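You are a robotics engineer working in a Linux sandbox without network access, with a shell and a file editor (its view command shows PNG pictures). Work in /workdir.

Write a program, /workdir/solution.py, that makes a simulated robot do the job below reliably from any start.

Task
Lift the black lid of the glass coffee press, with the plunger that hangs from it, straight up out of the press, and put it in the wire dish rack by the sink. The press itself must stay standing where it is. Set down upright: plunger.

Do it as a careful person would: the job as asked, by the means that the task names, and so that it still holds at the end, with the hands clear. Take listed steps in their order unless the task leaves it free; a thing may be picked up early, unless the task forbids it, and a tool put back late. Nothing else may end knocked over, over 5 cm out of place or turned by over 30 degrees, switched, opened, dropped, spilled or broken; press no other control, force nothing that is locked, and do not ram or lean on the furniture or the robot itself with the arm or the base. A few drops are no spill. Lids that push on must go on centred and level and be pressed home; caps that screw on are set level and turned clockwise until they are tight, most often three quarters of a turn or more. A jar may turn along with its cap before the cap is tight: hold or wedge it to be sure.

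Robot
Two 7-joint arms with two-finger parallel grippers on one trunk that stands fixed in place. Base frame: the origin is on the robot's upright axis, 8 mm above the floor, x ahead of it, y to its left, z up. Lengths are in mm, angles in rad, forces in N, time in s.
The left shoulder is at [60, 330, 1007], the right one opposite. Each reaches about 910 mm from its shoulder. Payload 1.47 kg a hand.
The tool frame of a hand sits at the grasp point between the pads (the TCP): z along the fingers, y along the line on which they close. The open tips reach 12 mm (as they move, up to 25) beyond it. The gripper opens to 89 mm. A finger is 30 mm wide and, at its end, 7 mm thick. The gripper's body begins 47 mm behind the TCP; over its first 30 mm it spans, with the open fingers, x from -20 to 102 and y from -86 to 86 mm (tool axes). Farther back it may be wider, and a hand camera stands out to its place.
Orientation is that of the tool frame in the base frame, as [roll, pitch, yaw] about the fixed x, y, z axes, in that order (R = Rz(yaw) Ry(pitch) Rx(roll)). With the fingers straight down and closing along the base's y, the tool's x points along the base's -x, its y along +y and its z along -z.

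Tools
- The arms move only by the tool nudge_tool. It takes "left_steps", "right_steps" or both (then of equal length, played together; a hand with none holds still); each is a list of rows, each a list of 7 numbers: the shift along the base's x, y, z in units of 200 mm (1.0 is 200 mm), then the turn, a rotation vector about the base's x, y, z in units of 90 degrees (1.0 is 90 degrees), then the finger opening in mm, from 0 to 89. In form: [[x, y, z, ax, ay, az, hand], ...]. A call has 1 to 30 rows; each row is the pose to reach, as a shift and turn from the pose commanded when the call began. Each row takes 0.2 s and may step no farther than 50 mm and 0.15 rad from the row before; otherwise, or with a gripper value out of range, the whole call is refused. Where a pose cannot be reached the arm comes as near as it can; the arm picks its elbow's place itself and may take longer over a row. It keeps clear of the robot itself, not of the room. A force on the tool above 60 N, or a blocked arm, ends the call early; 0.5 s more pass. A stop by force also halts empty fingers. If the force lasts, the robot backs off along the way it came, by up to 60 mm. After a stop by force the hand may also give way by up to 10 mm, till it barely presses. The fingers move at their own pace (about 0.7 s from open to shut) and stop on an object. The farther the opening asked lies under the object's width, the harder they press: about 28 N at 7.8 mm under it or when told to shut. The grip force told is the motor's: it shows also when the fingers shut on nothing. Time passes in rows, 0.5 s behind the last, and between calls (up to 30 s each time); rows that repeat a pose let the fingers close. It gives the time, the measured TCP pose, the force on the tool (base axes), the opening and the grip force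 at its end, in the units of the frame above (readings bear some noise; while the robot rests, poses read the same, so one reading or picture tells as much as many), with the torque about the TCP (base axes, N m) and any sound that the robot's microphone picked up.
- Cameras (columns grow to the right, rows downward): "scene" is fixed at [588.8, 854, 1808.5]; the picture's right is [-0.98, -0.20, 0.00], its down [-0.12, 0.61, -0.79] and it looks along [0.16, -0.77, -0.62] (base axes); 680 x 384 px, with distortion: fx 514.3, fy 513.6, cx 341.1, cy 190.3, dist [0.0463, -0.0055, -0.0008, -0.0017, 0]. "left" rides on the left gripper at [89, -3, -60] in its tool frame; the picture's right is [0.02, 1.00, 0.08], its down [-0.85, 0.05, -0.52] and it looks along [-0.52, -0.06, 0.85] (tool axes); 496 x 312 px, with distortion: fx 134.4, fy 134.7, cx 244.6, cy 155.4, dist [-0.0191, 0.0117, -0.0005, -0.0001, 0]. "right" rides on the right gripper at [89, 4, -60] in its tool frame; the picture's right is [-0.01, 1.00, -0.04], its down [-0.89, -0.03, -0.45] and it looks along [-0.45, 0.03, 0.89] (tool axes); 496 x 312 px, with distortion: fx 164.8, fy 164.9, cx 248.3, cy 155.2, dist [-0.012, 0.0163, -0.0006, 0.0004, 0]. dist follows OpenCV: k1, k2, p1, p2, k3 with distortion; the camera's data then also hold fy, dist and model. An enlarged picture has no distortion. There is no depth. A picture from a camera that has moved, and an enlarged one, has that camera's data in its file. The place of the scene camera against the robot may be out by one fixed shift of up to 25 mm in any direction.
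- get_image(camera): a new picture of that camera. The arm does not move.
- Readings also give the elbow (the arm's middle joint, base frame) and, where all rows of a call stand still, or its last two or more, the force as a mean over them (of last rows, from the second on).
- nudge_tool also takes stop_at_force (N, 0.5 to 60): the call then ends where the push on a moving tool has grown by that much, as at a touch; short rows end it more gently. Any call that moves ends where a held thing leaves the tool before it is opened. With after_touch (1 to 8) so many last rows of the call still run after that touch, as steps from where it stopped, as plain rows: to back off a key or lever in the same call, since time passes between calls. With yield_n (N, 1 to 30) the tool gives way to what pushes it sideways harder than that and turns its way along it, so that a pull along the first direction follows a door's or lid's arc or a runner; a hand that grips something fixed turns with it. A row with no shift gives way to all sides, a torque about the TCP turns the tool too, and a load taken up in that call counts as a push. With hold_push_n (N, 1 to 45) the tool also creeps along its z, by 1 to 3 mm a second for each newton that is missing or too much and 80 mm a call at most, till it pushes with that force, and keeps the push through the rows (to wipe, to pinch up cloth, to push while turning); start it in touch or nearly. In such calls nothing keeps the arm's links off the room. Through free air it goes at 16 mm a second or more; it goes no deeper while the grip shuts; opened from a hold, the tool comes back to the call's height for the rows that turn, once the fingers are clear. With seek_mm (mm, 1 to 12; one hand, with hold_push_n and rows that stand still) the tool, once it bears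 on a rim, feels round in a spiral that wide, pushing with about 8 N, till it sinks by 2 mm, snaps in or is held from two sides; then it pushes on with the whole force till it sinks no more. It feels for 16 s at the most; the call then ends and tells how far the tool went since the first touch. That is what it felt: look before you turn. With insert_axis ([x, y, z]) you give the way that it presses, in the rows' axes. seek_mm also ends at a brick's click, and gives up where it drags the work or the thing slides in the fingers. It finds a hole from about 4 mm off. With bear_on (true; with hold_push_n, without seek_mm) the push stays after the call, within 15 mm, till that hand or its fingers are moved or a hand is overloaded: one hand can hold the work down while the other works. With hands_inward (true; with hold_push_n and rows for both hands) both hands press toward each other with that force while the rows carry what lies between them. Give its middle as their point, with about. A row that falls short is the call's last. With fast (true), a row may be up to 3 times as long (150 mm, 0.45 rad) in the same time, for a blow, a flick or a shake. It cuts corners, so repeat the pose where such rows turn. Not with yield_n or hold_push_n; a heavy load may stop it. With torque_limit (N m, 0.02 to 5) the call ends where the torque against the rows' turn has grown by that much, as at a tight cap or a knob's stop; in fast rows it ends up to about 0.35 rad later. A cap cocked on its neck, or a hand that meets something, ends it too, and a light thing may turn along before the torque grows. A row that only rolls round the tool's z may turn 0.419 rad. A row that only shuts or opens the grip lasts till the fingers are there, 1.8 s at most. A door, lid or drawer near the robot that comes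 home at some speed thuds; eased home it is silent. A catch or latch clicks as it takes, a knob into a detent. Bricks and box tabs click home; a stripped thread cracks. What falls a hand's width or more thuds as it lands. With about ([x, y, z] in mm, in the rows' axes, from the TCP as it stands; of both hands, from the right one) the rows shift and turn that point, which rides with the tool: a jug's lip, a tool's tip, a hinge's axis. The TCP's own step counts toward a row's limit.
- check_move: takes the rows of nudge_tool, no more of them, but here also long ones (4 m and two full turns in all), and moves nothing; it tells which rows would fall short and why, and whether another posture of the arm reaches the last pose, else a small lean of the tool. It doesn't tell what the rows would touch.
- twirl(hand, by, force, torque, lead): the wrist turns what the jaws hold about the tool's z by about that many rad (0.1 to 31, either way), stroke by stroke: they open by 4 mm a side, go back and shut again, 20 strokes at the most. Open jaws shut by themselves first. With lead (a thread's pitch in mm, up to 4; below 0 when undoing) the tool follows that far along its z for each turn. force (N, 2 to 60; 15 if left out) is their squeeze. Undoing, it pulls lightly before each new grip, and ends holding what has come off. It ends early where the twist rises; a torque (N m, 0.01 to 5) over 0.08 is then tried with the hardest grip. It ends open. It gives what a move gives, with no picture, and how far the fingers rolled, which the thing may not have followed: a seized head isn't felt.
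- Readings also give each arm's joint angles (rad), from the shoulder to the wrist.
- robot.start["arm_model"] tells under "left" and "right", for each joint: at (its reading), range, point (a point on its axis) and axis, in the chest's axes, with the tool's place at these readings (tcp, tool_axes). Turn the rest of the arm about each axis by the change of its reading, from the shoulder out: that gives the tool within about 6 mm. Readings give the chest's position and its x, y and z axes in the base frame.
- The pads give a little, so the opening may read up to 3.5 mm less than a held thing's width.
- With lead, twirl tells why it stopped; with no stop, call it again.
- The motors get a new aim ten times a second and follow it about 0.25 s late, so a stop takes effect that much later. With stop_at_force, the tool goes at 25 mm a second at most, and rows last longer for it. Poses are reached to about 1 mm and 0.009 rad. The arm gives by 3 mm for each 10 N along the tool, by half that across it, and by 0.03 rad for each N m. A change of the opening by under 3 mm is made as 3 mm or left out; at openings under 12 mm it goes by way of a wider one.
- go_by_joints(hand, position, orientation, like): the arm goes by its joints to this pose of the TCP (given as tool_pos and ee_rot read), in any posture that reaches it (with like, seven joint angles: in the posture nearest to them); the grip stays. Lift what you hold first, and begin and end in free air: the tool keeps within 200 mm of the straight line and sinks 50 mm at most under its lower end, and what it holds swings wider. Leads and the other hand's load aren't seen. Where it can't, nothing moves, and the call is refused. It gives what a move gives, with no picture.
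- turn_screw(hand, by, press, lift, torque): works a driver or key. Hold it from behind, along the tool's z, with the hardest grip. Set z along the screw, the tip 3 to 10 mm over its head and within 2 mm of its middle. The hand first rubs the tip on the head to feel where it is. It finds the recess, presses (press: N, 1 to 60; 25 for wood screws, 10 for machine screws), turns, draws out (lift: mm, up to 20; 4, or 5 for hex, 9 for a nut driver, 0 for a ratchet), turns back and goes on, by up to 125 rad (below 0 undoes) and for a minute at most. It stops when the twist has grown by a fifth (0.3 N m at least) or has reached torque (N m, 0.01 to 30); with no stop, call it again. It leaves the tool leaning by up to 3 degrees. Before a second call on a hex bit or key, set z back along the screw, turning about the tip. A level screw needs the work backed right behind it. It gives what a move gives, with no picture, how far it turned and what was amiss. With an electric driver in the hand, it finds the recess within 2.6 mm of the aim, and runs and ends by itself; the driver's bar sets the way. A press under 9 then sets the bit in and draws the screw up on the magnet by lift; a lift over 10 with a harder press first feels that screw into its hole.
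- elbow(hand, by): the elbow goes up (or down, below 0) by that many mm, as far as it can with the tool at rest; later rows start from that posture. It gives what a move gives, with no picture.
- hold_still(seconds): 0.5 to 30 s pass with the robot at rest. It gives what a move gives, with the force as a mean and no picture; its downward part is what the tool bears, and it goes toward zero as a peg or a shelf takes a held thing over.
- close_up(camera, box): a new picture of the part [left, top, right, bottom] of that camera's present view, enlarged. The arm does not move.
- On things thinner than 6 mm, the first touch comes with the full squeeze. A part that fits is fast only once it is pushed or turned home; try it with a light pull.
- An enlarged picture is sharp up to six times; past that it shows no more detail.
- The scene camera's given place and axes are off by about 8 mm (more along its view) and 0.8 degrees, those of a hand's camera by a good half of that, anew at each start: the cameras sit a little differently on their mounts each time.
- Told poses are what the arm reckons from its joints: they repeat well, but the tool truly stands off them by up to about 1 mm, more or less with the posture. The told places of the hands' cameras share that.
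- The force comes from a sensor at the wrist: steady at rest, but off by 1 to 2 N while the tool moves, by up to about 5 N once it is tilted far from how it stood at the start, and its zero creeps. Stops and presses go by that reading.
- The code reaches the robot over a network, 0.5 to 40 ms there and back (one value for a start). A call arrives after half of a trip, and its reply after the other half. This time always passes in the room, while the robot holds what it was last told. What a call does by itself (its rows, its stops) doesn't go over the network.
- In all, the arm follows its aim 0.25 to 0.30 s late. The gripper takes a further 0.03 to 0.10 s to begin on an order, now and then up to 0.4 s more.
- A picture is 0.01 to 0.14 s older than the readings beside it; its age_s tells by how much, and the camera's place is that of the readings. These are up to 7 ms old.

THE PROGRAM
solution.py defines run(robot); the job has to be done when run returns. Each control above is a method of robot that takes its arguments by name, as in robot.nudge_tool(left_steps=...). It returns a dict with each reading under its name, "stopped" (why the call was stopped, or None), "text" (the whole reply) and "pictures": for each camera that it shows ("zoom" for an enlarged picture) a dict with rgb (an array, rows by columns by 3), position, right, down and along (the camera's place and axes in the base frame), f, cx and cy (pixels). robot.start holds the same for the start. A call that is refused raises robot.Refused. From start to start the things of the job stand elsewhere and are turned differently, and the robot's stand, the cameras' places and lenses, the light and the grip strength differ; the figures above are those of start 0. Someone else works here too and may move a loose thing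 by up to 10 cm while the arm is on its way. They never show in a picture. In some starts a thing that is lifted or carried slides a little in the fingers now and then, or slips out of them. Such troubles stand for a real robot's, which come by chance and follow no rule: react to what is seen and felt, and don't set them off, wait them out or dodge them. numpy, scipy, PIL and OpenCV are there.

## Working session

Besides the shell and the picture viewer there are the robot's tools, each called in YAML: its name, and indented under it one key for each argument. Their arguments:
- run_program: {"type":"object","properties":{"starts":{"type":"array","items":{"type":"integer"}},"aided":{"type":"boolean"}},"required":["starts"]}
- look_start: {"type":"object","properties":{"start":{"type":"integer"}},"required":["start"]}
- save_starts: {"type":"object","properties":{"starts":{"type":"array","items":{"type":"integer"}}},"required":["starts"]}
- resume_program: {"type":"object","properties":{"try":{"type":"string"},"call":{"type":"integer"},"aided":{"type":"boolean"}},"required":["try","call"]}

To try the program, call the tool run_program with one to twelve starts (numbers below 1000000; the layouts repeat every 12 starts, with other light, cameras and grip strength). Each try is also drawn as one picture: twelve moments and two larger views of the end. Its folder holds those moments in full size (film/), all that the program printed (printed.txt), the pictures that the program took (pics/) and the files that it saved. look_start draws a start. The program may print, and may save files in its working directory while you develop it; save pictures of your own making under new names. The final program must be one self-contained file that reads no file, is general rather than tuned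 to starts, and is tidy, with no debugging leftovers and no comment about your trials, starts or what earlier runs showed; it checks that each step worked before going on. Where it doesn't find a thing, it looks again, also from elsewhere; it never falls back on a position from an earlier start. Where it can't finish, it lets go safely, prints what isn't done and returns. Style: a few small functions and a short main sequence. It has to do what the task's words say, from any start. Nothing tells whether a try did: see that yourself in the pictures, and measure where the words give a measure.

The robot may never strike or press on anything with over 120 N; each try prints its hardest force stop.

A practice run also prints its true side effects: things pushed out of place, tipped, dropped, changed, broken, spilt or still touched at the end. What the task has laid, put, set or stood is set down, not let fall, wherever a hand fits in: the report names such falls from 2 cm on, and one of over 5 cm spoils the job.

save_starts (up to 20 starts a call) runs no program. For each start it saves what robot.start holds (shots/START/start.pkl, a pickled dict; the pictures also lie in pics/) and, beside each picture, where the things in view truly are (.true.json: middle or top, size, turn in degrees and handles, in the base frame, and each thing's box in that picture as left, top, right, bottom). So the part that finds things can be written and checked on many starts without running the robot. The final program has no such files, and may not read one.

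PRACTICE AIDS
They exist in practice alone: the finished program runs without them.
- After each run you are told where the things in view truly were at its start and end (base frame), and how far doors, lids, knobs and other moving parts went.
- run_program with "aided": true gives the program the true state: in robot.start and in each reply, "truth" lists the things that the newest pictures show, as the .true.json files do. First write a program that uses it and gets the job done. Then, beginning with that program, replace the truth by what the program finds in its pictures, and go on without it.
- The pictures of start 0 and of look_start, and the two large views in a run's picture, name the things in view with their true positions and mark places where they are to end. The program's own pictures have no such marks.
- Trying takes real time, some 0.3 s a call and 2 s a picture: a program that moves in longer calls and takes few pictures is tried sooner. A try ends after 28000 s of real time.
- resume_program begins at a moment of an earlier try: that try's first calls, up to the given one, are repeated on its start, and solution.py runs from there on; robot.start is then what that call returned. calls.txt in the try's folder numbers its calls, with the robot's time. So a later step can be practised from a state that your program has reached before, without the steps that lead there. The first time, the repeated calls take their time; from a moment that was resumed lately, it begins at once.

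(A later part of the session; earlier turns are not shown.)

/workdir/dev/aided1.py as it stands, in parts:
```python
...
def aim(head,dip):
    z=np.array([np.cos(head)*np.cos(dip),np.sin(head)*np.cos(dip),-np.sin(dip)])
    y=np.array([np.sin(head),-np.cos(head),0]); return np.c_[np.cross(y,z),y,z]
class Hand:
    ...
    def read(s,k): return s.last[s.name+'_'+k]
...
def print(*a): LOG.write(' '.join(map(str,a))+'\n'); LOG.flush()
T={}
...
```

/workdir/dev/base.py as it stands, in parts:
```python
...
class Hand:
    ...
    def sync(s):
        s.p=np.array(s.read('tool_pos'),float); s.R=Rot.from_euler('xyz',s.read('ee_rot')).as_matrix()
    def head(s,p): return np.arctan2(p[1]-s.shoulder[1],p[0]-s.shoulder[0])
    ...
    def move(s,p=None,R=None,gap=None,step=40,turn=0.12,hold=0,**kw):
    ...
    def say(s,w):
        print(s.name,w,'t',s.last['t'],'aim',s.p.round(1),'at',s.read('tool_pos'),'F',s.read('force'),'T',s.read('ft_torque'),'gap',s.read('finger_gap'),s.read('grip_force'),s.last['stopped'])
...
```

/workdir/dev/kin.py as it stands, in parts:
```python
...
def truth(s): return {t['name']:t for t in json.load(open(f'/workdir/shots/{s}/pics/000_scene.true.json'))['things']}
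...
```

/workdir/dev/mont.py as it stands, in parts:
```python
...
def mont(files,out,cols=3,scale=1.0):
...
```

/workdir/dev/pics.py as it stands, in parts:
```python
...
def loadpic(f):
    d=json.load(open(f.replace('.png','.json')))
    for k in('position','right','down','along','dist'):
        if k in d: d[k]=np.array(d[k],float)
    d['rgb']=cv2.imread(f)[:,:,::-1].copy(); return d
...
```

run_program:
  starts: [9]
  aided: true

```text
start 9: the program ran to its end; ended at 135 s after 77 calls; force stops 0; side effects: coffee press lid was dropped, not set down; picture: runs/007_start9/film.png
truly, at the start (base frame, mm): plunger middle [704.0, 201.0, 989.0], turned -96.0 degrees; dish rack middle [722.0, -253.0, 913.0], turned 176.0 degrees; coffee press middle [701.0, 176.0, 954.0], turned -96.0 degrees
truly, at the end (base frame, mm): plunger middle [614.0, -150.0, 980.0], turned -127.0 degrees; dish rack middle [722.0, -253.0, 913.0], turned 176.0 degrees; coffee press middle [701.0, 176.0, 954.0], turned -96.0 degrees; cooker oven dial middle [514.0, 156.0, 807.0], turned to 0.0 degrees (shut 0.0, open 260.0)
truly, parts that move: cooker front right knob turns from 180 (shut) to 0 (open) degrees: 180 at the start, 180 to 180 on the way, 180 at the end; cooker oven dial turns from 0 (shut) to 260 (open) degrees: 0 at the start, 0 to 0 on the way, 0 at the end; cooker back right knob turns from 180 (shut) to 0 (open) degrees: 180 at the start, 180 to 180 on the way, 180 at the end; cooker back left knob turns from 180 (shut) to 0 (open) degrees: 180 at the start, 180 to 180 on the way, 180 at the end; cooker front left knob turns from 180 (shut) to 0 (open) degrees: 180 at the start, 180 to 180 on the way, 180 at the end; galley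 sink tap spout turns from 0 (shut) to 60 (open) degrees: 0 at the start, 0 to 0 on the way, 0 at the end
0.85 times; it has an f, cx and cy of its own {'position': array([ 502.5,  241.4, 1284.1]), 'right': array([-0.1747, -0.9806,  0.0889]), 'down': array([-0.6849,  0.0561, -0.7264]), 'along': array([ 0.7073, -0.1878, -0.6815]), 'f': 169.1, 'cx': 257.4, 'cy': 155.5, 'age_s': 0.044}
[0.792, 0.641, 0.086, 1.075, -0.185, 0.11, 0.134]
(116, 45) foot 24 [115.  45.] 0 [722.0, -253.0, 913.0] [0.1, -0.8, -0.2]
(113, 45) foot 23 [113.  46.] 0 [722.0, -253.0, 913.0] [0.4, -0.6, -0.2]
(110, 45) foot 98 [109.  45.] 0 [722.0, -253.0, 913.0] [-0.4, -0.3, -0.2]
(107, 45) foot 98 [107.  46.] 0 [722.0, -253.0, 913.0] [0.0, -0.7, -0.4]
(126, 45) foot 23 [125.  45.] 0 [722.0, -253.0, 913.0] [0.1, -0.6, -0.4]
(129, 45) foot 23 [128.  45.] 0 [722.0, -253.0, 913.0] [0.2, -0.4, -0.3]
(132, 45) foot 24 [131.  46.] 0 [722.0, -253.0, 913.0] [0.9, -0.4, -0.3]
(135, 45) foot 58 [134.  46.] 1 [722.0, -253.0, 913.0] [0.3, -0.1, -1.6]
(30, -50) foot 24 [ 28. -49.] 1 [722.0, -253.0, 913.0] [0.5, -0.8, -0.3]
(30, -47) foot 24 [ 28. -46.] 1 [722.0, -253.0, 913.0] [0.4, -0.4, 0.1]
(30, -44) foot 24 [ 28. -43.] 1 [722.0, -253.0, 913.0] [0.3, -0.9, 0.1]
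(30, -41) foot 24 [ 28. -41.] 1 [722.0, -253.0, 913.0] [0.4, -0.5, -0.2]
(30, -94) foot 24 [ 28. -93.] 1 [722.0, -253.0, 913.0] [0.3, -0.9, -0.1]
(30, -98) foot 24 [ 29. -97.] 1 [722.0, -253.0, 913.0] [0.5, -0.5, -0.2]
(30, -102) foot 24 [  29. -101.] 0 [722.0, -253.0, 913.0] [0.5, -1.0, -0.3]
(-40, 45) foot 99 [-16.  -7.] 0 [722.0, -253.0, 913.0] [0.0, -0.4, -0.2]
(95, -60) foot 74 [ 116. -105.] 1 [722.0, -253.0, 913.0] [0.2, -0.6, -1.8]
{'name': 'plunger', 'centre': [614.0, -150.0, 980.0], 'size': [94.0, 94.0, 195.0], 'yaw': -127.0, 'tilt': 0, 'foot_top_z': [882.0, 1077.0], 'handles': [[614.0, -150.0, 1069.0]]}
```

```bash
cd /workdir && cat > dev/vision.py <<'E'
import itertools

import cv2
import numpy as np
from scipy.optimize import least_squares
from scipy.spatial.transform import Rotation

UP = np.array([0.0, 0.0, 1.0])

# Nominal shapes in mm. A pose is [x, y, z, lean about x, lean about y, yaw, scale].
# The plunger's origin is the top of its knob; profiles are (depth below it, radius).
KNOB_PROFILE = [(0, 9), (1, 12), (3.5, 14.6), (14, 14.6), (20.5, 4)]
LID_PROFILE = [(31, 2), (34.5, 40), (38.5, 46), (49, 46)]
PLUG_PROFILE = [(48, 41.5), (63, 41.5)]
PLUNGER_HEIGHT, DISC_RADIUS, DEPTH_IN_PRESS, KNOB_OVER_BOARD = 190, 40, 142, 222
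# The rack's origin is the middle of its footprint, with x along its length.
RACK_FLOOR, RACK_LOOPS, RACK_RIM = 24, 99, 110


def unit(v):
    return v / np.linalg.norm(v, axis=-1, keepdims=True)


def upright(point, yaw=0.0, scale=1.0):
    return np.r_[point, 0.0, 0.0, yaw, scale]


def axes(pose):
    return Rotation.from_euler("zyx", pose[5:2:-1]).as_matrix()


def placed(pose, points):
    return pose[:3] + pose[6] * np.asarray(points, float) @ axes(pose).T


class View:
    """An undistorted picture as log brightness, taken by a hand whose TCP was at tool."""

    def __init__(self, picture, offset, tool):
        grey = picture["rgb"].mean(axis=2).astype(np.float32)
        self.image = cv2.GaussianBlur(np.log(grey + 8), (0, 0), 0.7)
        self.eye, self.tool, self.f = picture["position"] + offset, tool, picture["f"]
        self.axes = np.array([picture[k] for k in ("right", "down", "along")])
        self.centre = np.array([picture["cx"], picture["cy"]])

    def project(self, points):
        local = (points - self.eye) @ self.axes.T
        return self.centre + self.f * local[..., :2] / np.maximum(local[..., 2:], 1.0)

    def pixels_per_mm(self, points):
        return self.f / np.maximum((points - self.eye) @ self.axes[2], 30.0)

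    def sample(self, pixels):
        return cv2.remap(self.image, pixels.astype(np.float32), None, cv2.INTER_LINEAR, borderValue=np.nan)


class DarkSolid:
    """Convex parts that show as one dark outline."""

    def __init__(self, parts):
        self.parts = parts

    def lines(self, view, pose):
        """Model points on the outline, and its outward normals in the picture."""
        flats = [view.project(placed(pose, part)).astype(np.float32) for part in self.parts]
        hulls = [cv2.convexHull(flat, returnPoints=False)[:, 0] for flat in flats]
        outlines = [flat[hull] for flat, hull in zip(flats, hulls)]
        points, normals = [], []
        for part, flat, hull in zip(self.parts, flats, hulls):
            ring = np.r_[hull, hull[0]]
            sides = np.diff(flat[ring], axis=0)
            length = np.r_[0, np.cumsum(np.linalg.norm(sides, axis=1))]
            at = np.interp((np.arange(60) + 0.5) / 60 * length[-1], length, np.arange(len(ring)))
            side = at.astype(int)
            points.append(part[ring[side]] + (at - side)[:, None] * np.diff(part[ring], axis=0)[side])
            normals.append(unit(sides[side, ::-1] * [1, -1]))
        points, normals = np.vstack(points), np.vstack(normals)
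        outside = view.project(placed(pose, points)) + normals
        free = [all(cv2.pointPolygonTest(o, tuple(p), False) < 0 for o in outlines) for p in outside]
        return points[free], normals[free]

    @staticmethod
    def contrast(view, pixels, normals, pixels_per_mm):
        inside, outside = (view.sample(pixels + k * normals) for k in (-1.5, 1.5))
        return (outside - inside) / 0.25


class Wires:
    """Straight wires that show as thin lines, lighter or darker than what is behind."""

    def __init__(self, wires):
        self.wires = np.array(wires, float)
        rows = [np.linspace(a, b, int(np.linalg.norm(b - a) / 14) + 1)[1:-1] for a, b in self.wires]
        self.points = np.vstack(rows)
        self.tangents = np.vstack([np.gradient(row, axis=0) for row in rows])

    def lines(self, view, pose):
        here, ahead = (view.project(placed(pose, p)) for p in (self.points, self.points + self.tangents))
        return self.points, unit((ahead - here)[:, ::-1] * [1, -1])

    @staticmethod
    def contrast(view, pixels, normals, pixels_per_mm):
        width = np.maximum(1.8, 3.2 * pixels_per_mm)
        left, middle, right = (view.sample(pixels + k * width * normals) for k in (-1, 0, 1))
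        return (np.abs(2 * middle - left - right) - np.abs(left - right)) / 0.08


def turned(profile):
    angles = np.linspace(0, 2 * np.pi, 48, endpoint=False)
    return np.array([(r * np.cos(a), r * np.sin(a), -depth) for depth, r in profile for a in angles])


def rack_wires():
    looped = range(-145, 66, 30)
    for (a, b, z), s in itertools.product([(177.5, 147, 107.5), (175.4, 145, 66.5), (171.7, 141.5, 22.5)], (-1, 1)):
        yield (-155, s * b, z), (155, s * b, z)
        yield (s * a, -125, z), (s * a, 125, z)
    for y in (-82, -3, 93):
        yield (-170, y, 20), (170, y, 20)
    for x in [*looped, 115, 145]:
        yield (x, -140, 22.5), (x, 140, 22.5)
        yield from (((x, s * 140, 22.5), (x, s * 147, 107.5)) for s in (-1, 1))
    for x in looped:
        yield (x + 9, 2, 97.5), (x + 9, 88, 97.5)
        yield from (((x, y, 22.5), (x + 9, y, 97.5)) for y in (-4, 92))


LID = DarkSolid([turned(p) for p in (KNOB_PROFILE, LID_PROFILE, PLUG_PROFILE)])
OPEN_FINGERS = DarkSolid([np.array(list(itertools.product((-15, 15), (s * 44.4, s * 50.7), (-24, 11))), float) for s in (-1, 1)])
RACK = Wires(list(rack_wires()))


def best_shift(model, view, pose, radius):
    """The shift in the picture, up to radius mm, at which the model matches best, and its score."""
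    points, normals = model.lines(view, pose)
    points = placed(pose, points)
    zoom = view.pixels_per_mm(points)
    span = radius * zoom.mean()
    steps = np.linspace(-span, span, 2 * min(int(span / 1.5) + 1, 12) + 1)
    shifts = np.array(list(itertools.product(steps, steps)))
    contrast = model.contrast(view, view.project(points) + shifts[:, None], normals, zoom[:, None])
    scores = np.clip(np.nan_to_num(contrast) / 2, -0.5, 1).mean(axis=1)
    return scores.max(), shifts[scores.argmax()]


def match(model, view, pose, shift, radius):
    """Model points with the pixels, up to radius mm across their lines, where they show."""
    points, normals = model.lines(view, pose)
    world = placed(pose, points)
    zoom = view.pixels_per_mm(world)[:, None]
    across = np.linspace(-1, 1, 41)[:, None, None] * (radius * zoom + 1.5)
    pixels = view.project(world) + shift + across * normals
    contrast = model.contrast(view, pixels, normals, zoom)
    best = np.nan_to_num(contrast).argmax(axis=0), np.arange(len(points))
    found = (contrast[best] > 1) & (best[0] % 40 > 0)
    share = found.sum() / max(np.isfinite(contrast[20]).sum(), len(points) / 3)
    return points[found], normals[found], pixels[best][found], share


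def fit(model, views, guess, spread, radius=8.0):
    """The pose near guess that fits the views, and the share of the model found in each.

    spread tells how far each pose entry may plausibly differ. Each picture may also
    shift a little as a whole, since a camera's aim is known to a fraction of a degree.
    """
    slack = np.array([[v.pixels_per_mm(guess[:3]) * (0.2 + 0.005 * np.linalg.norm(guess[:3] - v.tool))] for v in views])

    def errors(x, matches):
        pose, shifts = guess + x[:7] * spread, x[7:].reshape(-1, 2) * slack
        gaps = [((v.project(placed(pose, points)) + shift - pixels) * normals).sum(axis=1)
                for v, shift, (points, normals, pixels, _) in zip(views, shifts, matches)]
        gaps = np.concatenate(gaps)
        return np.r_[np.sign(gaps) * np.sqrt(np.log1p(gaps ** 2)), x]

    x, pose = np.zeros(7 + 2 * len(views)), guess
    shifts = [best_shift(model, v, guess, radius)[1] for v in views]
    for reach in (3.0, 2.0, 1.5, 1.0, 0.5):
        matches = [match(model, v, pose, shift, reach) for v, shift in zip(views, shifts)]
        x = least_squares(errors, x, args=(matches,), max_nfev=20).x
        pose, shifts = guess + x[:7] * spread, x[7:].reshape(-1, 2) * slack
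    return pose, [match(model, v, pose, shift, 0.3)[3] for v, shift in zip(views, shifts)]


def search_lid(view, points, radius=30.0):
    """Likely upright poses of the lid around the given knob places, best first."""
    found = []
    for point in points:
        if np.isfinite(view.sample(view.project(point)[None, None])):
            score, shift = best_shift(LID, view, upright(point), radius)
            found.append((score, upright(point + shift @ view.axes[:2] / view.pixels_per_mm(point))))
    return sorted(found, key=lambda f: -f[0])[:3]


def search_rack(view, centre, radius=270.0, cell=3.0):
    """The rack pose around centre whose level wires match the picture best."""
    n, pad = int(radius / cell), int(190 / cell)
    ticks = np.arange(-n - pad, n + pad + 1) * cell
    plane = np.dstack([*np.meshgrid(ticks, ticks), np.zeros((len(ticks),) * 2)])
    level = [(a, b) for a, b in RACK.wires if a[2] == b[2]]
    found = []
    for yaw in np.radians(np.arange(0, 180, 2)):
        frame, layers = upright(centre, yaw), {}
        for z in {a[2] for a, _ in level}:
            top = view.sample(view.project(placed(frame, plane + z * UP)))
            for extent in {tuple(np.abs(b - a)[:2]) for a, b in level if a[2] == z}:
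                one, other = (np.roll(top, k, axis=int(extent[0] == 0)) for k in (-2, 2))
                ridge = np.nan_to_num(np.abs(2 * top - one - other) - np.abs(one - other))
                size = tuple(int(e / cell) | 1 for e in extent)
                layers[z, extent] = cv2.boxFilter(np.clip(ridge, -0.1, 0.2), -1, size, normalize=False)
        for sign in (1, -1):
            score = 0
            for a, b in level:
                i, j = np.round(pad + sign * (a + b)[:2] / 2 / cell).astype(int)
                score = score + layers[a[2], tuple(np.abs(b - a)[:2])][j:j + 2 * n + 1, i:i + 2 * n + 1]
            _, peak, _, at = cv2.minMaxLoc(score)
            found.append((peak, upright(placed(frame, [*(np.array(at) - n) * cell, 0]), yaw + (sign < 0) * np.pi)))
    return sorted(found, key=lambda f: -f[0])
E
cat > dev/t1.py <<'E'
import sys,time; sys.path.insert(0,'dev')
from vision import *; from pics import loadpic; from kin import truth,aim; from mont import mont
np.set_printoptions(precision=1,suppress=True,linewidth=200)
def und(f):
    p=loadpic(f)
    if 'dist' in p:
        K=np.array([[p['f'],0,p['cx']],[0,p['fy'],p['cy']],[0,0,1]]);K2=K.copy();K2[1,1]=p['f']
        p['rgb']=cv2.undistort(p['rgb'],K,p['dist'],None,K2)
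    return p
def calib(p,pos,R):
    pos=np.array(pos,float);q=dict(p);q['position']=R.T@(p['position']-pos)
    for k in('right','down','along'): q[k]=R.T@p[k]
    x,sh=fit(OPEN_FINGERS,[View(q,0,np.zeros(3))],upright([0,0,0]),np.array([4,4,4,0,0,0,0]))
    return -x[:3],sh[0]
S=(0,2,3,4,5,6,8,9,10,11,19)
if __name__=='__main__':
  O=[];E=[]
  for s in S:
    d=f'runs/005_start{s}/pics/';T=truth(s);pl=T['plunger'];top=np.r_[pl['centre'][:2],pl['foot_top_z'][1]]
    oR,a=calib(und(d+'002_right.png'),[540,-250,1200],aim(.16,.45));RL=aim(-.15,.05)
    oL,b=calib(und(d+'007_left.png'),[540,330,1010],RL);O+=[oR,oL]
    tl=np.array([540,330,1010.])
    t=time.time();c=search_lid(View(und(d+'007_left.png'),RL@oL,tl),np.array(list(itertools.product(range(620,900,30),range(0,560,50),(1040,1090,1140))),float));t=time.time()-t
    v1=View(und(d+'008_zoom.png'),RL@oL,tl)
    sp=np.array([20,20,20,0,0,0,.04])
    x1,s1=fit(LID,[v1],c[0][1],sp)
    k=np.array(pl['handles'][0])-[0,0,4];A=aim(np.arctan2(k[1]-330,k[0]-60),.2)
    v2=View(und(d+'019_left.png'),A@oL,k-100*A[:,2]);v3=View(und(d+'022_zoom.png'),A@oL,k)
    x2,s2=fit(LID,[v1,v2],x1,sp);t1=time.time();x3,s3=fit(LID,[v1,v2,v3],x2,sp);t1=time.time()-t1
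    print(s,oR,oL,round(a,2),round(b,2),'search',round(t,1),round(c[0][0],2),c[0][1][:3]-top,'|',x1[:3]-top,x2[:3]-top,x3[:3]-top,round(x3[6]/pl['size'][2]*190,3),np.array(s3)*100,round(t1,2));E.append(x3[:3]-top)
  print(np.mean(O,0),np.std(O,0),np.mean(E,0),np.std(E,0))
E
python3 dev/t1.py
```

```text
0 [-8.8  7.1  0.4] [ 1.6  0.2 -0.2] 0.44 0.56 search 1.0 0.9 [9.  0.5 1. ] | [ 2.3  4.8 -3.1] [ 5.1  1.7 -3.5] [-0.4  0.8  0.1] 0.987 [74.4 70.1 64.8] 0.16
2 [ 0.9 -2.1 -0.8] [ -2.6 -11.    2.2] 0.67 0.53 search 0.9 0.84 [-5.1 10.5  3.1] | [-5.   6.5  0.8] [-0.6  3.3  0.7] [-4.4  3.8  3. ] 0.975 [64.3 74.7 59.2] 0.13
3 [-4.1  2.   4.6] [ 2.5 -0.5 -1.2] 0.84 0.68 search 0.9 0.91 [-2.9 -1.  -2.8] | [-7.3 -1.1 -4.6] [ 2.8 -1.1 -5.2] [ 0.9  0.9 -3.9] 1.004 [76.6 60.9 54.1] 0.15
4 [ 2.  -1.   0.8] [-1. -2. -4.] 0.62 0.62 search 0.9 0.78 [-23.5  15.9   0.4] | [-17.8  10.7  -2. ] [-23.5   9.1  -2.2] [-22.8   8.6  -2.2] 0.906 [75.8 37.3 13.3] 0.14
5 [ 4.3 -1.  -1. ] [-5.3  2.4  1.6] 0.7 0.63 search 1.1 0.89 [ 2.9 -6.  -3.1] | [-1.1 -5.8 -5.3] [-1.  -4.3 -5.3] [-2.  -3.1 -3.1] 0.987 [70.3 72.1 68.9] 0.12
6 [ 1.1  1.6 -0.7] [-3.1 -5.4 -2.5] 0.63 0.44 search 0.8 0.84 [-10.    3.6   0.4] | [-9.   5.5 -3.3] [ 5.9 -0.7 -4.4] [ 0.3  0.5 -3.7] 1.018 [87.5 52.9 66.7] 0.17
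8 [-1.4 -1.1  0.2] [-1.2  0.3  4.4] 0.42 0.45 search 1.0 0.73 [ 20.6 -11.3  -3.2] | [ 4.7 -4.3 -4.8] [ 1.3 -0.7 -4.2] [ 0.8  0.2 -3.2] 1.002 [78.  57.1 82.4] 0.1
9 [2.9 3.8 3.2] [-2.2 -1.6 -2.5] 0.7 0.43 search 0.9 0.72 [ 6.9 -3.3  6.2] | [-3.5  0.6  5. ] [ 2.7 -1.   5.1] [1.1 0.1 5.8] 1.002 [77.3 71.3 64.1] 0.12
10 [-2.3  2.1  3.9] [ 3.3 -0.2  0.4] 0.82 0.52 search 1.1 0.87 [-12.6  10.   -2.8] | [-6.6  5.  -3.9] [ 4.3  0.  -4. ] [ 3.5  0.8 -2.4] 0.984 [75.8 58.6 66.7] 0.1
11 [-0.6 -0.7  2.3] [-0.6  1.  -0.8] 0.65 0.53 search 1.1 0.92 [-15.7   5.1  -0.4] | [-13.    0.9  -4. ] [-19.8   1.9  -3.9] [-20.1   1.7  -4. ] 0.906 [79.7 51.8  2.9] 0.16
19 [-2.   1.3  0.7] [ 8.9 -6.1  1.7] 0.72 0.42 search 1.1 0.85 [ 6.7 -0.   9.7] | [ 1.   2.7 11.4] [ 0.8  5.  11.6] [-1.   6.3 13.3] 1.001 [72.1 73.3 70.7] 0.12
[-0.3 -0.5  0.6] [3.6 3.6 2.2] [-4.   1.9 -0. ] [8.5 3.1 5.2]
```

```bash
cd /workdir && cat > dev/t2.py <<'E'
from t1 import *
ims=[]
for s,f,pos,R in [(s,'007_left',[540,330,1010],aim(-.15,.05)) for s in(2,6,19,9)]+[(s,'002_right',[540,-250,1200],aim(.16,.45)) for s in(0,3)]:
    p=und(f'runs/005_start{s}/pics/{f}.png');o,sh=calib(p,pos,R)
    q=dict(p);q['position']=R.T@(p['position']-pos)
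    for k in('right','down','along'): q[k]=R.T@p[k]
    v=View(q,o,np.zeros(3));P,N=OPEN_FINGERS.lines(v,upright([0,0,0]))
    im=cv2.convertScaleAbs(cv2.resize(p['rgb'][:,:,::-1],None,fx=2,fy=2,interpolation=cv2.INTER_CUBIC),alpha=1.8)
    for u in v.project(P): cv2.circle(im,tuple(((u+.5)*2-.5).round().astype(int).tolist()),1,(0,0,255),-1)
    ims.append(im[330:,150:850])
mont(ims,'dev/m1.png',2)
E
python3 dev/t2.py
```

```text
(no output)
```

View /workdir/dev/m1.png

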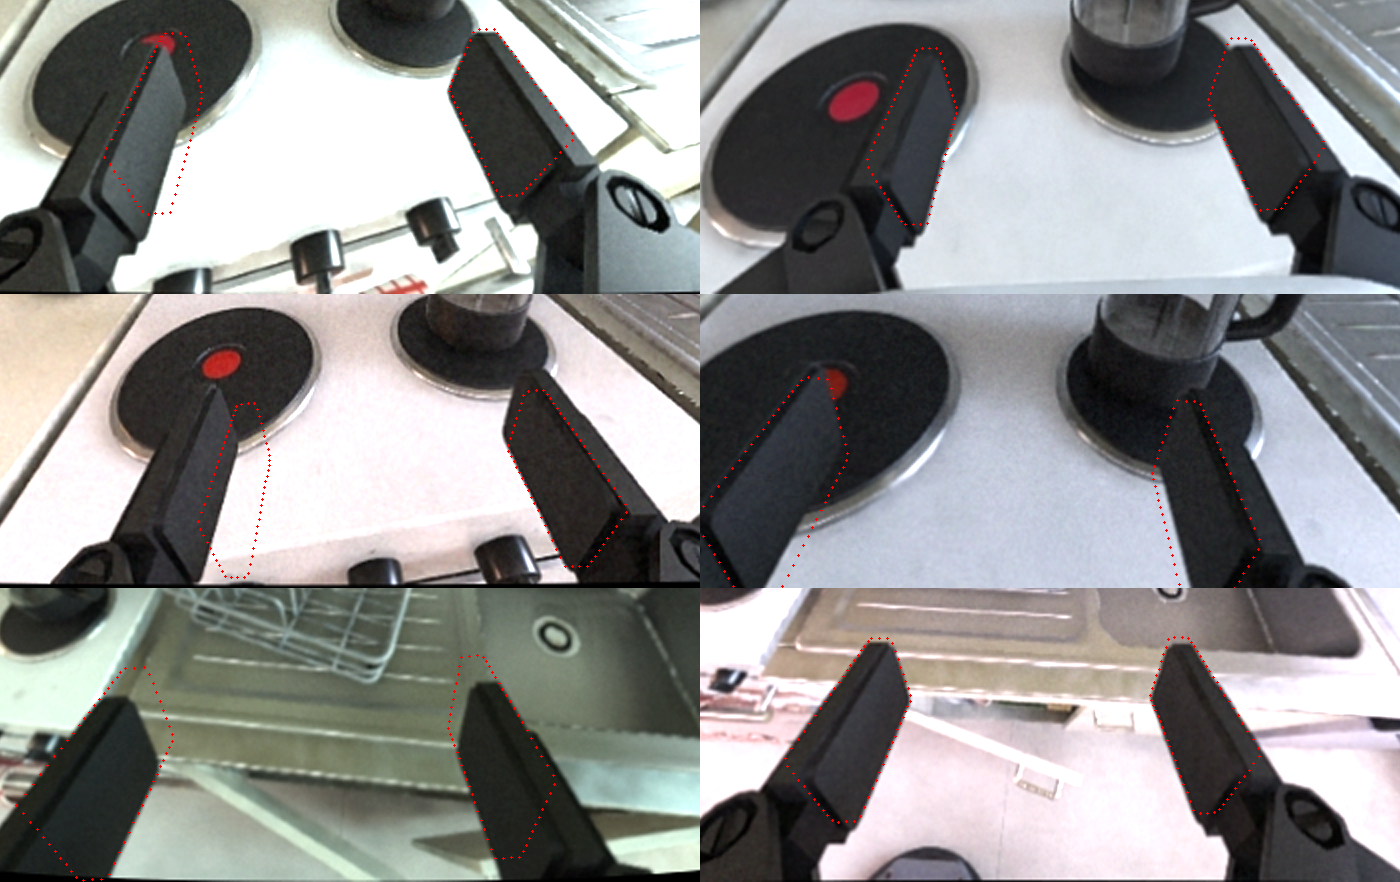

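```bash
cd /workdir && python3 - <<'E'
s=open('dev/vision.py').read()
s=s.replace('''    x, pose = np.zeros(7 + 2 * len(views)), guess
    shifts = [best_shift(model, v, guess, radius)[1] for v in views]
    for reach in (3.0, 2.0, 1.5, 1.0, 0.5):''','''    ray = np.r_[unit(guess[:3] - views[0].eye), 0, 0, 0, 0]
    pose = max((guess + d * ray for d in np.linspace(-radius, radius, 9)),
               key=lambda p: best_shift(model, views[0], p, radius)[0])
    shifts = [best_shift(model, v, pose, radius)[1] for v in views]
    x = np.zeros(7 + 2 * len(views))
    for reach in (3.0, 2.0, 1.5, 1.0, 0.5):''').replace('radius=8.0','radius=10.0')
open('dev/vision.py','w').write(s)
s=open('dev/t1.py').read()
s=s.replace("def calib(p,pos,R):\n    pos=np.array(pos,float);q=dict(p);","def calib(p,pos,R,p0=None):\n    pos=np.array(pos,float);q=dict(p);q['rgb']=p['rgb'] if p0 is None else np.maximum(p['rgb'],p0['rgb']);")
s=s.replace("aim(.16,.45));RL","aim(.16,.45),und(d+'000_right.png'));RL").replace("[540,330,1010],RL)","[540,330,1010],RL,und(d+'000_left.png'))")
s=s.replace("x1,s1=fit(LID,[v1],c[0][1],sp)","vr=View(und(d+'011_zoom.png'),aim(.7,.05)@oR,np.array([560,-330,1010.]));x1,s1=fit(LID,[v1,vr],c[0][1],sp,30)")
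open('dev/t1.py','w').write(s)
E
python3 dev/t1.py
cat > dev/t3.py <<'E'
from t1 import *
for s in S+(1,):
    d=f'runs/005_start{s}/pics/';r=truth(s)['dish rack'];c=np.r_[r['centre'][:2],r['foot_top_z'][0]]
    R1=aim(.16,.45);R2=aim(.7,.05);t1=np.array([540,-250,1200.]);t2=np.array([560,-330,1010.])
    oR,a=calib(und(d+'002_right.png'),t1,R1,und(d+'000_right.png'))
    def err(x): return np.r_[x[:3]-c,(np.degrees(x[5])-r['yaw']+180)%360-180]
    out=[]
    for f,R,tt in(('002_right',R1,t1),('010_right',R2,t2)):
        t=time.time();F=search_rack(View(und(d+f+'.png'),R@oR,tt),np.array([800,-180,c[2]+4]));t=time.time()-t
        other=[f[0] for f in F if np.abs(err(f[1])[[0,1,3]]).max()>14][0]
        out+=[round(F[0][0]),round(other),err(F[0][1])]
        if f=='002_right': g=F[0][1]
    x,sh=fit(RACK,[View(und(d+'003_zoom.png'),R1@oR,t1),View(und(d+'012_zoom.png'),R2@oR,t2)],g,np.array([20,20,20,0,0,.1,.03]),12)
    print(s,*out,round(t,1),'|',err(x),round(x[6],3),np.array(sh)*100)
E
python3 dev/t3.py
```

```text
0 [-8.7  7.2  9.3] [ 1.2  0.4 -0.2] 0.78 0.71 search 1.0 0.91 [ 7.6  0.6 -1.1] | [ 0.2  4.5 -2.5] [ 4.6  1.7 -3.8] [-0.4  0.6 -0.6] 0.991 [76.7 70.9 64.8] 0.21
2 [ 1. -2. -1.] [-6.5 -7.5  6.4] 0.63 0.7 search 0.8 0.79 [ 26.3 -11.3  -3.7] | [-1.8  2.6 -3.1] [ 1.4 -0.4 -3.4] [-2.  -0.2 -1.4] 0.972 [66.7 73.6 59.2] 0.14
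3 [-4.1  2.   4.6] [ 2.6 -0.5 -1.3] 0.87 0.69 search 1.0 0.91 [-2.9 -1.  -2.8] | [-2.6 -1.9 -3.9] [ 2.9 -1.1 -5.3] [ 0.8  0.9 -3.8] 1.004 [77.3 60.9 54.1] 0.18
4 [ 3.2 -0.6 -9.9] [-1.3 -1.9 -4.2] 0.74 0.69 search 0.8 0.74 [-23.5  15.9   0.4] | [ 1.2  0.9 -2.3] [ 1.5  1.6 -2.3] [ 0.3  1.5 -1.7] 0.997 [75.8 69.3 46.5] 0.19
5 [ 4.3 -1.  -1.2] [-5.5  2.6  1.7] 0.72 0.72 search 0.9 0.89 [ 1.6 -5.7 -5.1] | [-4.3 -4.7 -4.9] [-1.  -4.5 -5.5] [-2.  -3.2 -3.3] 0.987 [71.1 70.9 68.9] 0.14
6 [ 1.1  1.6 -0.8] [-5.  -4.   3.7] 0.63 0.53 search 0.7 0.75 [13.8 -6.9 -5.4] | [-0.9  1.8 -5.3] [10.3 -2.6 -6.7] [ 5.8 -1.5 -6.4] 1.016 [88.3 57.  66.7] 0.21
8 [-1.6 -1.4  9.5] [-1.3  0.4  4.1] 0.74 0.69 search 0.9 0.73 [ 20.6 -11.3  -3.3] | [-7.4  1.7 -3.4] [ 0.5 -0.6 -4.1] [ 0.6  0.2 -3.3] 1.002 [78.  56.  82.4] 0.15
9 [2.6 3.8 2.3] [-9.9 -1.5 -2.5] 0.72 0.58 search 0.9 0.73 [ 3.1 -3.3  0.2] | [-4.5  1.  -2.8] [ 1.5 -0.6 -2.5] [-0.5  0.5 -1.5] 0.997 [76.7 70.1 64.1] 0.15
10 [-2.4  2.1  3.9] [1.6 0.9 0.8] 0.81 0.57 search 0.9 0.84 [-13.9  10.2  -4.8] | [ 4.  -1.3 -6.2] [ 4.7 -1.1 -6. ] [ 3.3 -0.2 -4.1] 0.983 [75.8 58.6 66.7] 0.13
11 [-0.8 -0.6  1.2] [-0.4  0.9 -0.9] 0.7 0.7 search 1.0 0.92 [-15.7   5.1  -0.4] | [-2.6 -1.7 -4.5] [ 7.4 -1.7 -4.1] [ 4.4 -1.4 -2. ] 0.99 [78.9 84.1 47.2] 0.15
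19 [-2.   1.4  0.6] [-7.6  1.   6. ] 0.73 0.73 search 0.9 0.9 [-0.6  1.9 -2.4] | [-1.  -2.  -4.6] [ 0.4 -1.8 -4.9] [-2.  -0.5 -2.5] 0.988 [72.9 74.4 70.7] 0.16
[-1.8  0.1  1.5] [3.9 2.8 4.3] [ 0.8 -0.3 -2.8] [2.5 1.3 1.5]
0 71 66 [-8.4  1.3  4.   1. ] 74 74 [-26.7   2.1   4.    1. ] 3.1 | [ 6.4 -0.6 -4.3  0.1] 1.012 [65.  72.3]
2 90 90 [-145.8   -5.9    4.  -179. ] 54 54 [-184.8   -7.3    4.     1. ] 3.2 | [-139.7   -4.5    1.4 -179.3] 0.989 [57.5 53.4]
3 42 42 [-89.3 -48.    4.  -91. ] 63 63 [-260.  -117.2    4.   -91. ] 2.4 | [-95.5 -48.5   6.2 -90.7] 0.993 [51.5 47.8]
4 208 154 [0.2 1.6 4.  0. ] 98 84 [-5.2 -5.   4.   0. ] 2.3 | [ 4.3 -0.7 -3.3 -0.4] 1.016 [82.6 78.2]
5 119 64 [-2.2 -2.5  4.   1. ] 68 68 [-52.1 -41.6   4.  -91. ] 2.4 | [-2.4 -3.4  2.3  0.2] 0.994 [84.1 69. ]
6 104 85 [-8.7 -3.3  4.   0. ] 73 73 [-15.8 -57.9   4.   90. ] 2.6 | [-3.7  0.4  2.   0. ] 0.99 [70.7 66. ]
8 43 43 [-93.6   2.2   4.  171. ] 60 60 [-268.4   -3.7    4.    -9. ] 2.6 | [-97.7   3.2  -7.4 171.4] 0.974 [37.7 38.8]
9 147 117 [-2.3  0.4  4.   0. ] 97 85 [-2.7 -5.6  4.   0. ] 2.7 | [ 0.8 -1.1 -0.1  0.6] 1.002 [78.2 68.1]
10 47 47 [-174.4   27.6    4.   -22. ] 49 49 [-242.5  -73.4    4.   158. ] 2.8 | [-167.2   22.9   13.   -22. ] 1.028 [38.3 32.1]
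11 33 33 [-66.8   7.7   4.    1. ] 31 31 [ -17.1   -4.2    4.  -179. ] 2.5 | [-67.4   4.7   3.7   0.1] 0.98 [62.4 53.1]
19 172 134 [-1. -3.  4. -1.] 110 110 [ -4. -51.   4. 179.] 2.3 | [ 3.2 -1.8 -4.6 -0.4] 1.012 [82.2 78.2]
1 170 140 [-3.7 -5.5  4.   0. ] 120 101 [-9.  -1.5  4.   0. ] 2.5 | [-6.1 -2.9  1.1 -0.2] 0.985 [81.6 76.3]
```

```bash
cd /workdir && cat dev/base.py > solution.py; cat >> solution.py <<'E'
LOG=open('log.txt','w')
def print(*a): LOG.write(' '.join(map(str,a))+'\n'); LOG.flush()
def posture(H,p,R):
    w=p-247*R[:,2]-76*R[:,0]-H.shoulder;a,b=297.7,351.1;d=min(np.linalg.norm(w),a+b-1)
    h=np.arctan2(w[1],w[0])
    j2=np.arccos(w[2]/np.linalg.norm(w))-np.arccos((a*a+d*d-b*b)/(2*a*d))-0.177
    j4=np.arccos((d*d-a*a-b*b)/(2*a*b))+0.4
    return [float(x) for x in(h*(-1 if H.name=='left' else 1),j2,0,j4,0,np.arcsin(-R[2,2])+np.pi/2-j2-j4,0)]
def go(H,p,R):
    p=np.array(p,float);q=posture(H,p,R)
    H.last=H.robot.go_by_joints(hand=H.name,position=p.tolist(),orientation=Rot.from_matrix(R).as_euler('xyz').tolist(),like=q)
    H.p=p;H.R=R;H.say('go');print('   ',np.round(q,2),H.read('joint angles'))
def run(robot):
    T={t['name']:t for t in robot.start['truth']}
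    top=np.r_[T['plunger']['centre'][:2],T['plunger']['foot_top_z'][1]];rc=np.array(T['dish rack']['centre'])
    L=Hand(robot,'left');R=Hand(robot,'right');D={'truth':T}
    for H in(L,R):
        p=robot.start['pictures'][H.name];H.mount={k:H.R.T@(p[k]-(H.p if k=='position' else 0)) for k in('position','right','down','along')}
    def look(H,name,c,r):
        H.sync();p=dict(robot.start['pictures'][H.name]);p.update({k:H.R@v+(H.p if k=='position' else 0) for k,v in H.mount.items()})
        D[H.name+'_'+name]=(zoom(robot,H.name,p,c,r),H.p,H.R)
    for H in(L,R): look(H,'f0',H.p-H.R[:,2]*5,45)
    go(R,[510,-330,1170],aim(0.35,0.15))
    go(L,[510,330,1050],aim(-0.35,0.1))
    for H in(L,R):
        look(H,'f1',H.p-H.R[:,2]*5,45)
        look(H,'rackwide',[820,-180,900],210)
        look(H,'rack',rc,160)
        look(H,'lid',top-[0,0,30],55)
    look(L,'lidwide',[740,250,1060],130)
    k=top-[0,0,12];A=aim(L.head(k),0.17)
    go(L,k-A[:,2]*105,A);look(L,'near',top-[0,0,30],60);look(L,'f2',L.p-L.R[:,2]*5,45)
    L.move(k-A[:,2]*8,hold=1);print(L.read('joint angles'));look(L,'over',top-[0,0,30],60)
    D['end']={t['name']:t for t in robot.get_image(camera='scene')['truth']}
    pickle.dump(D,open('data.pkl','wb'))
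E
```

```text
(no output)
```

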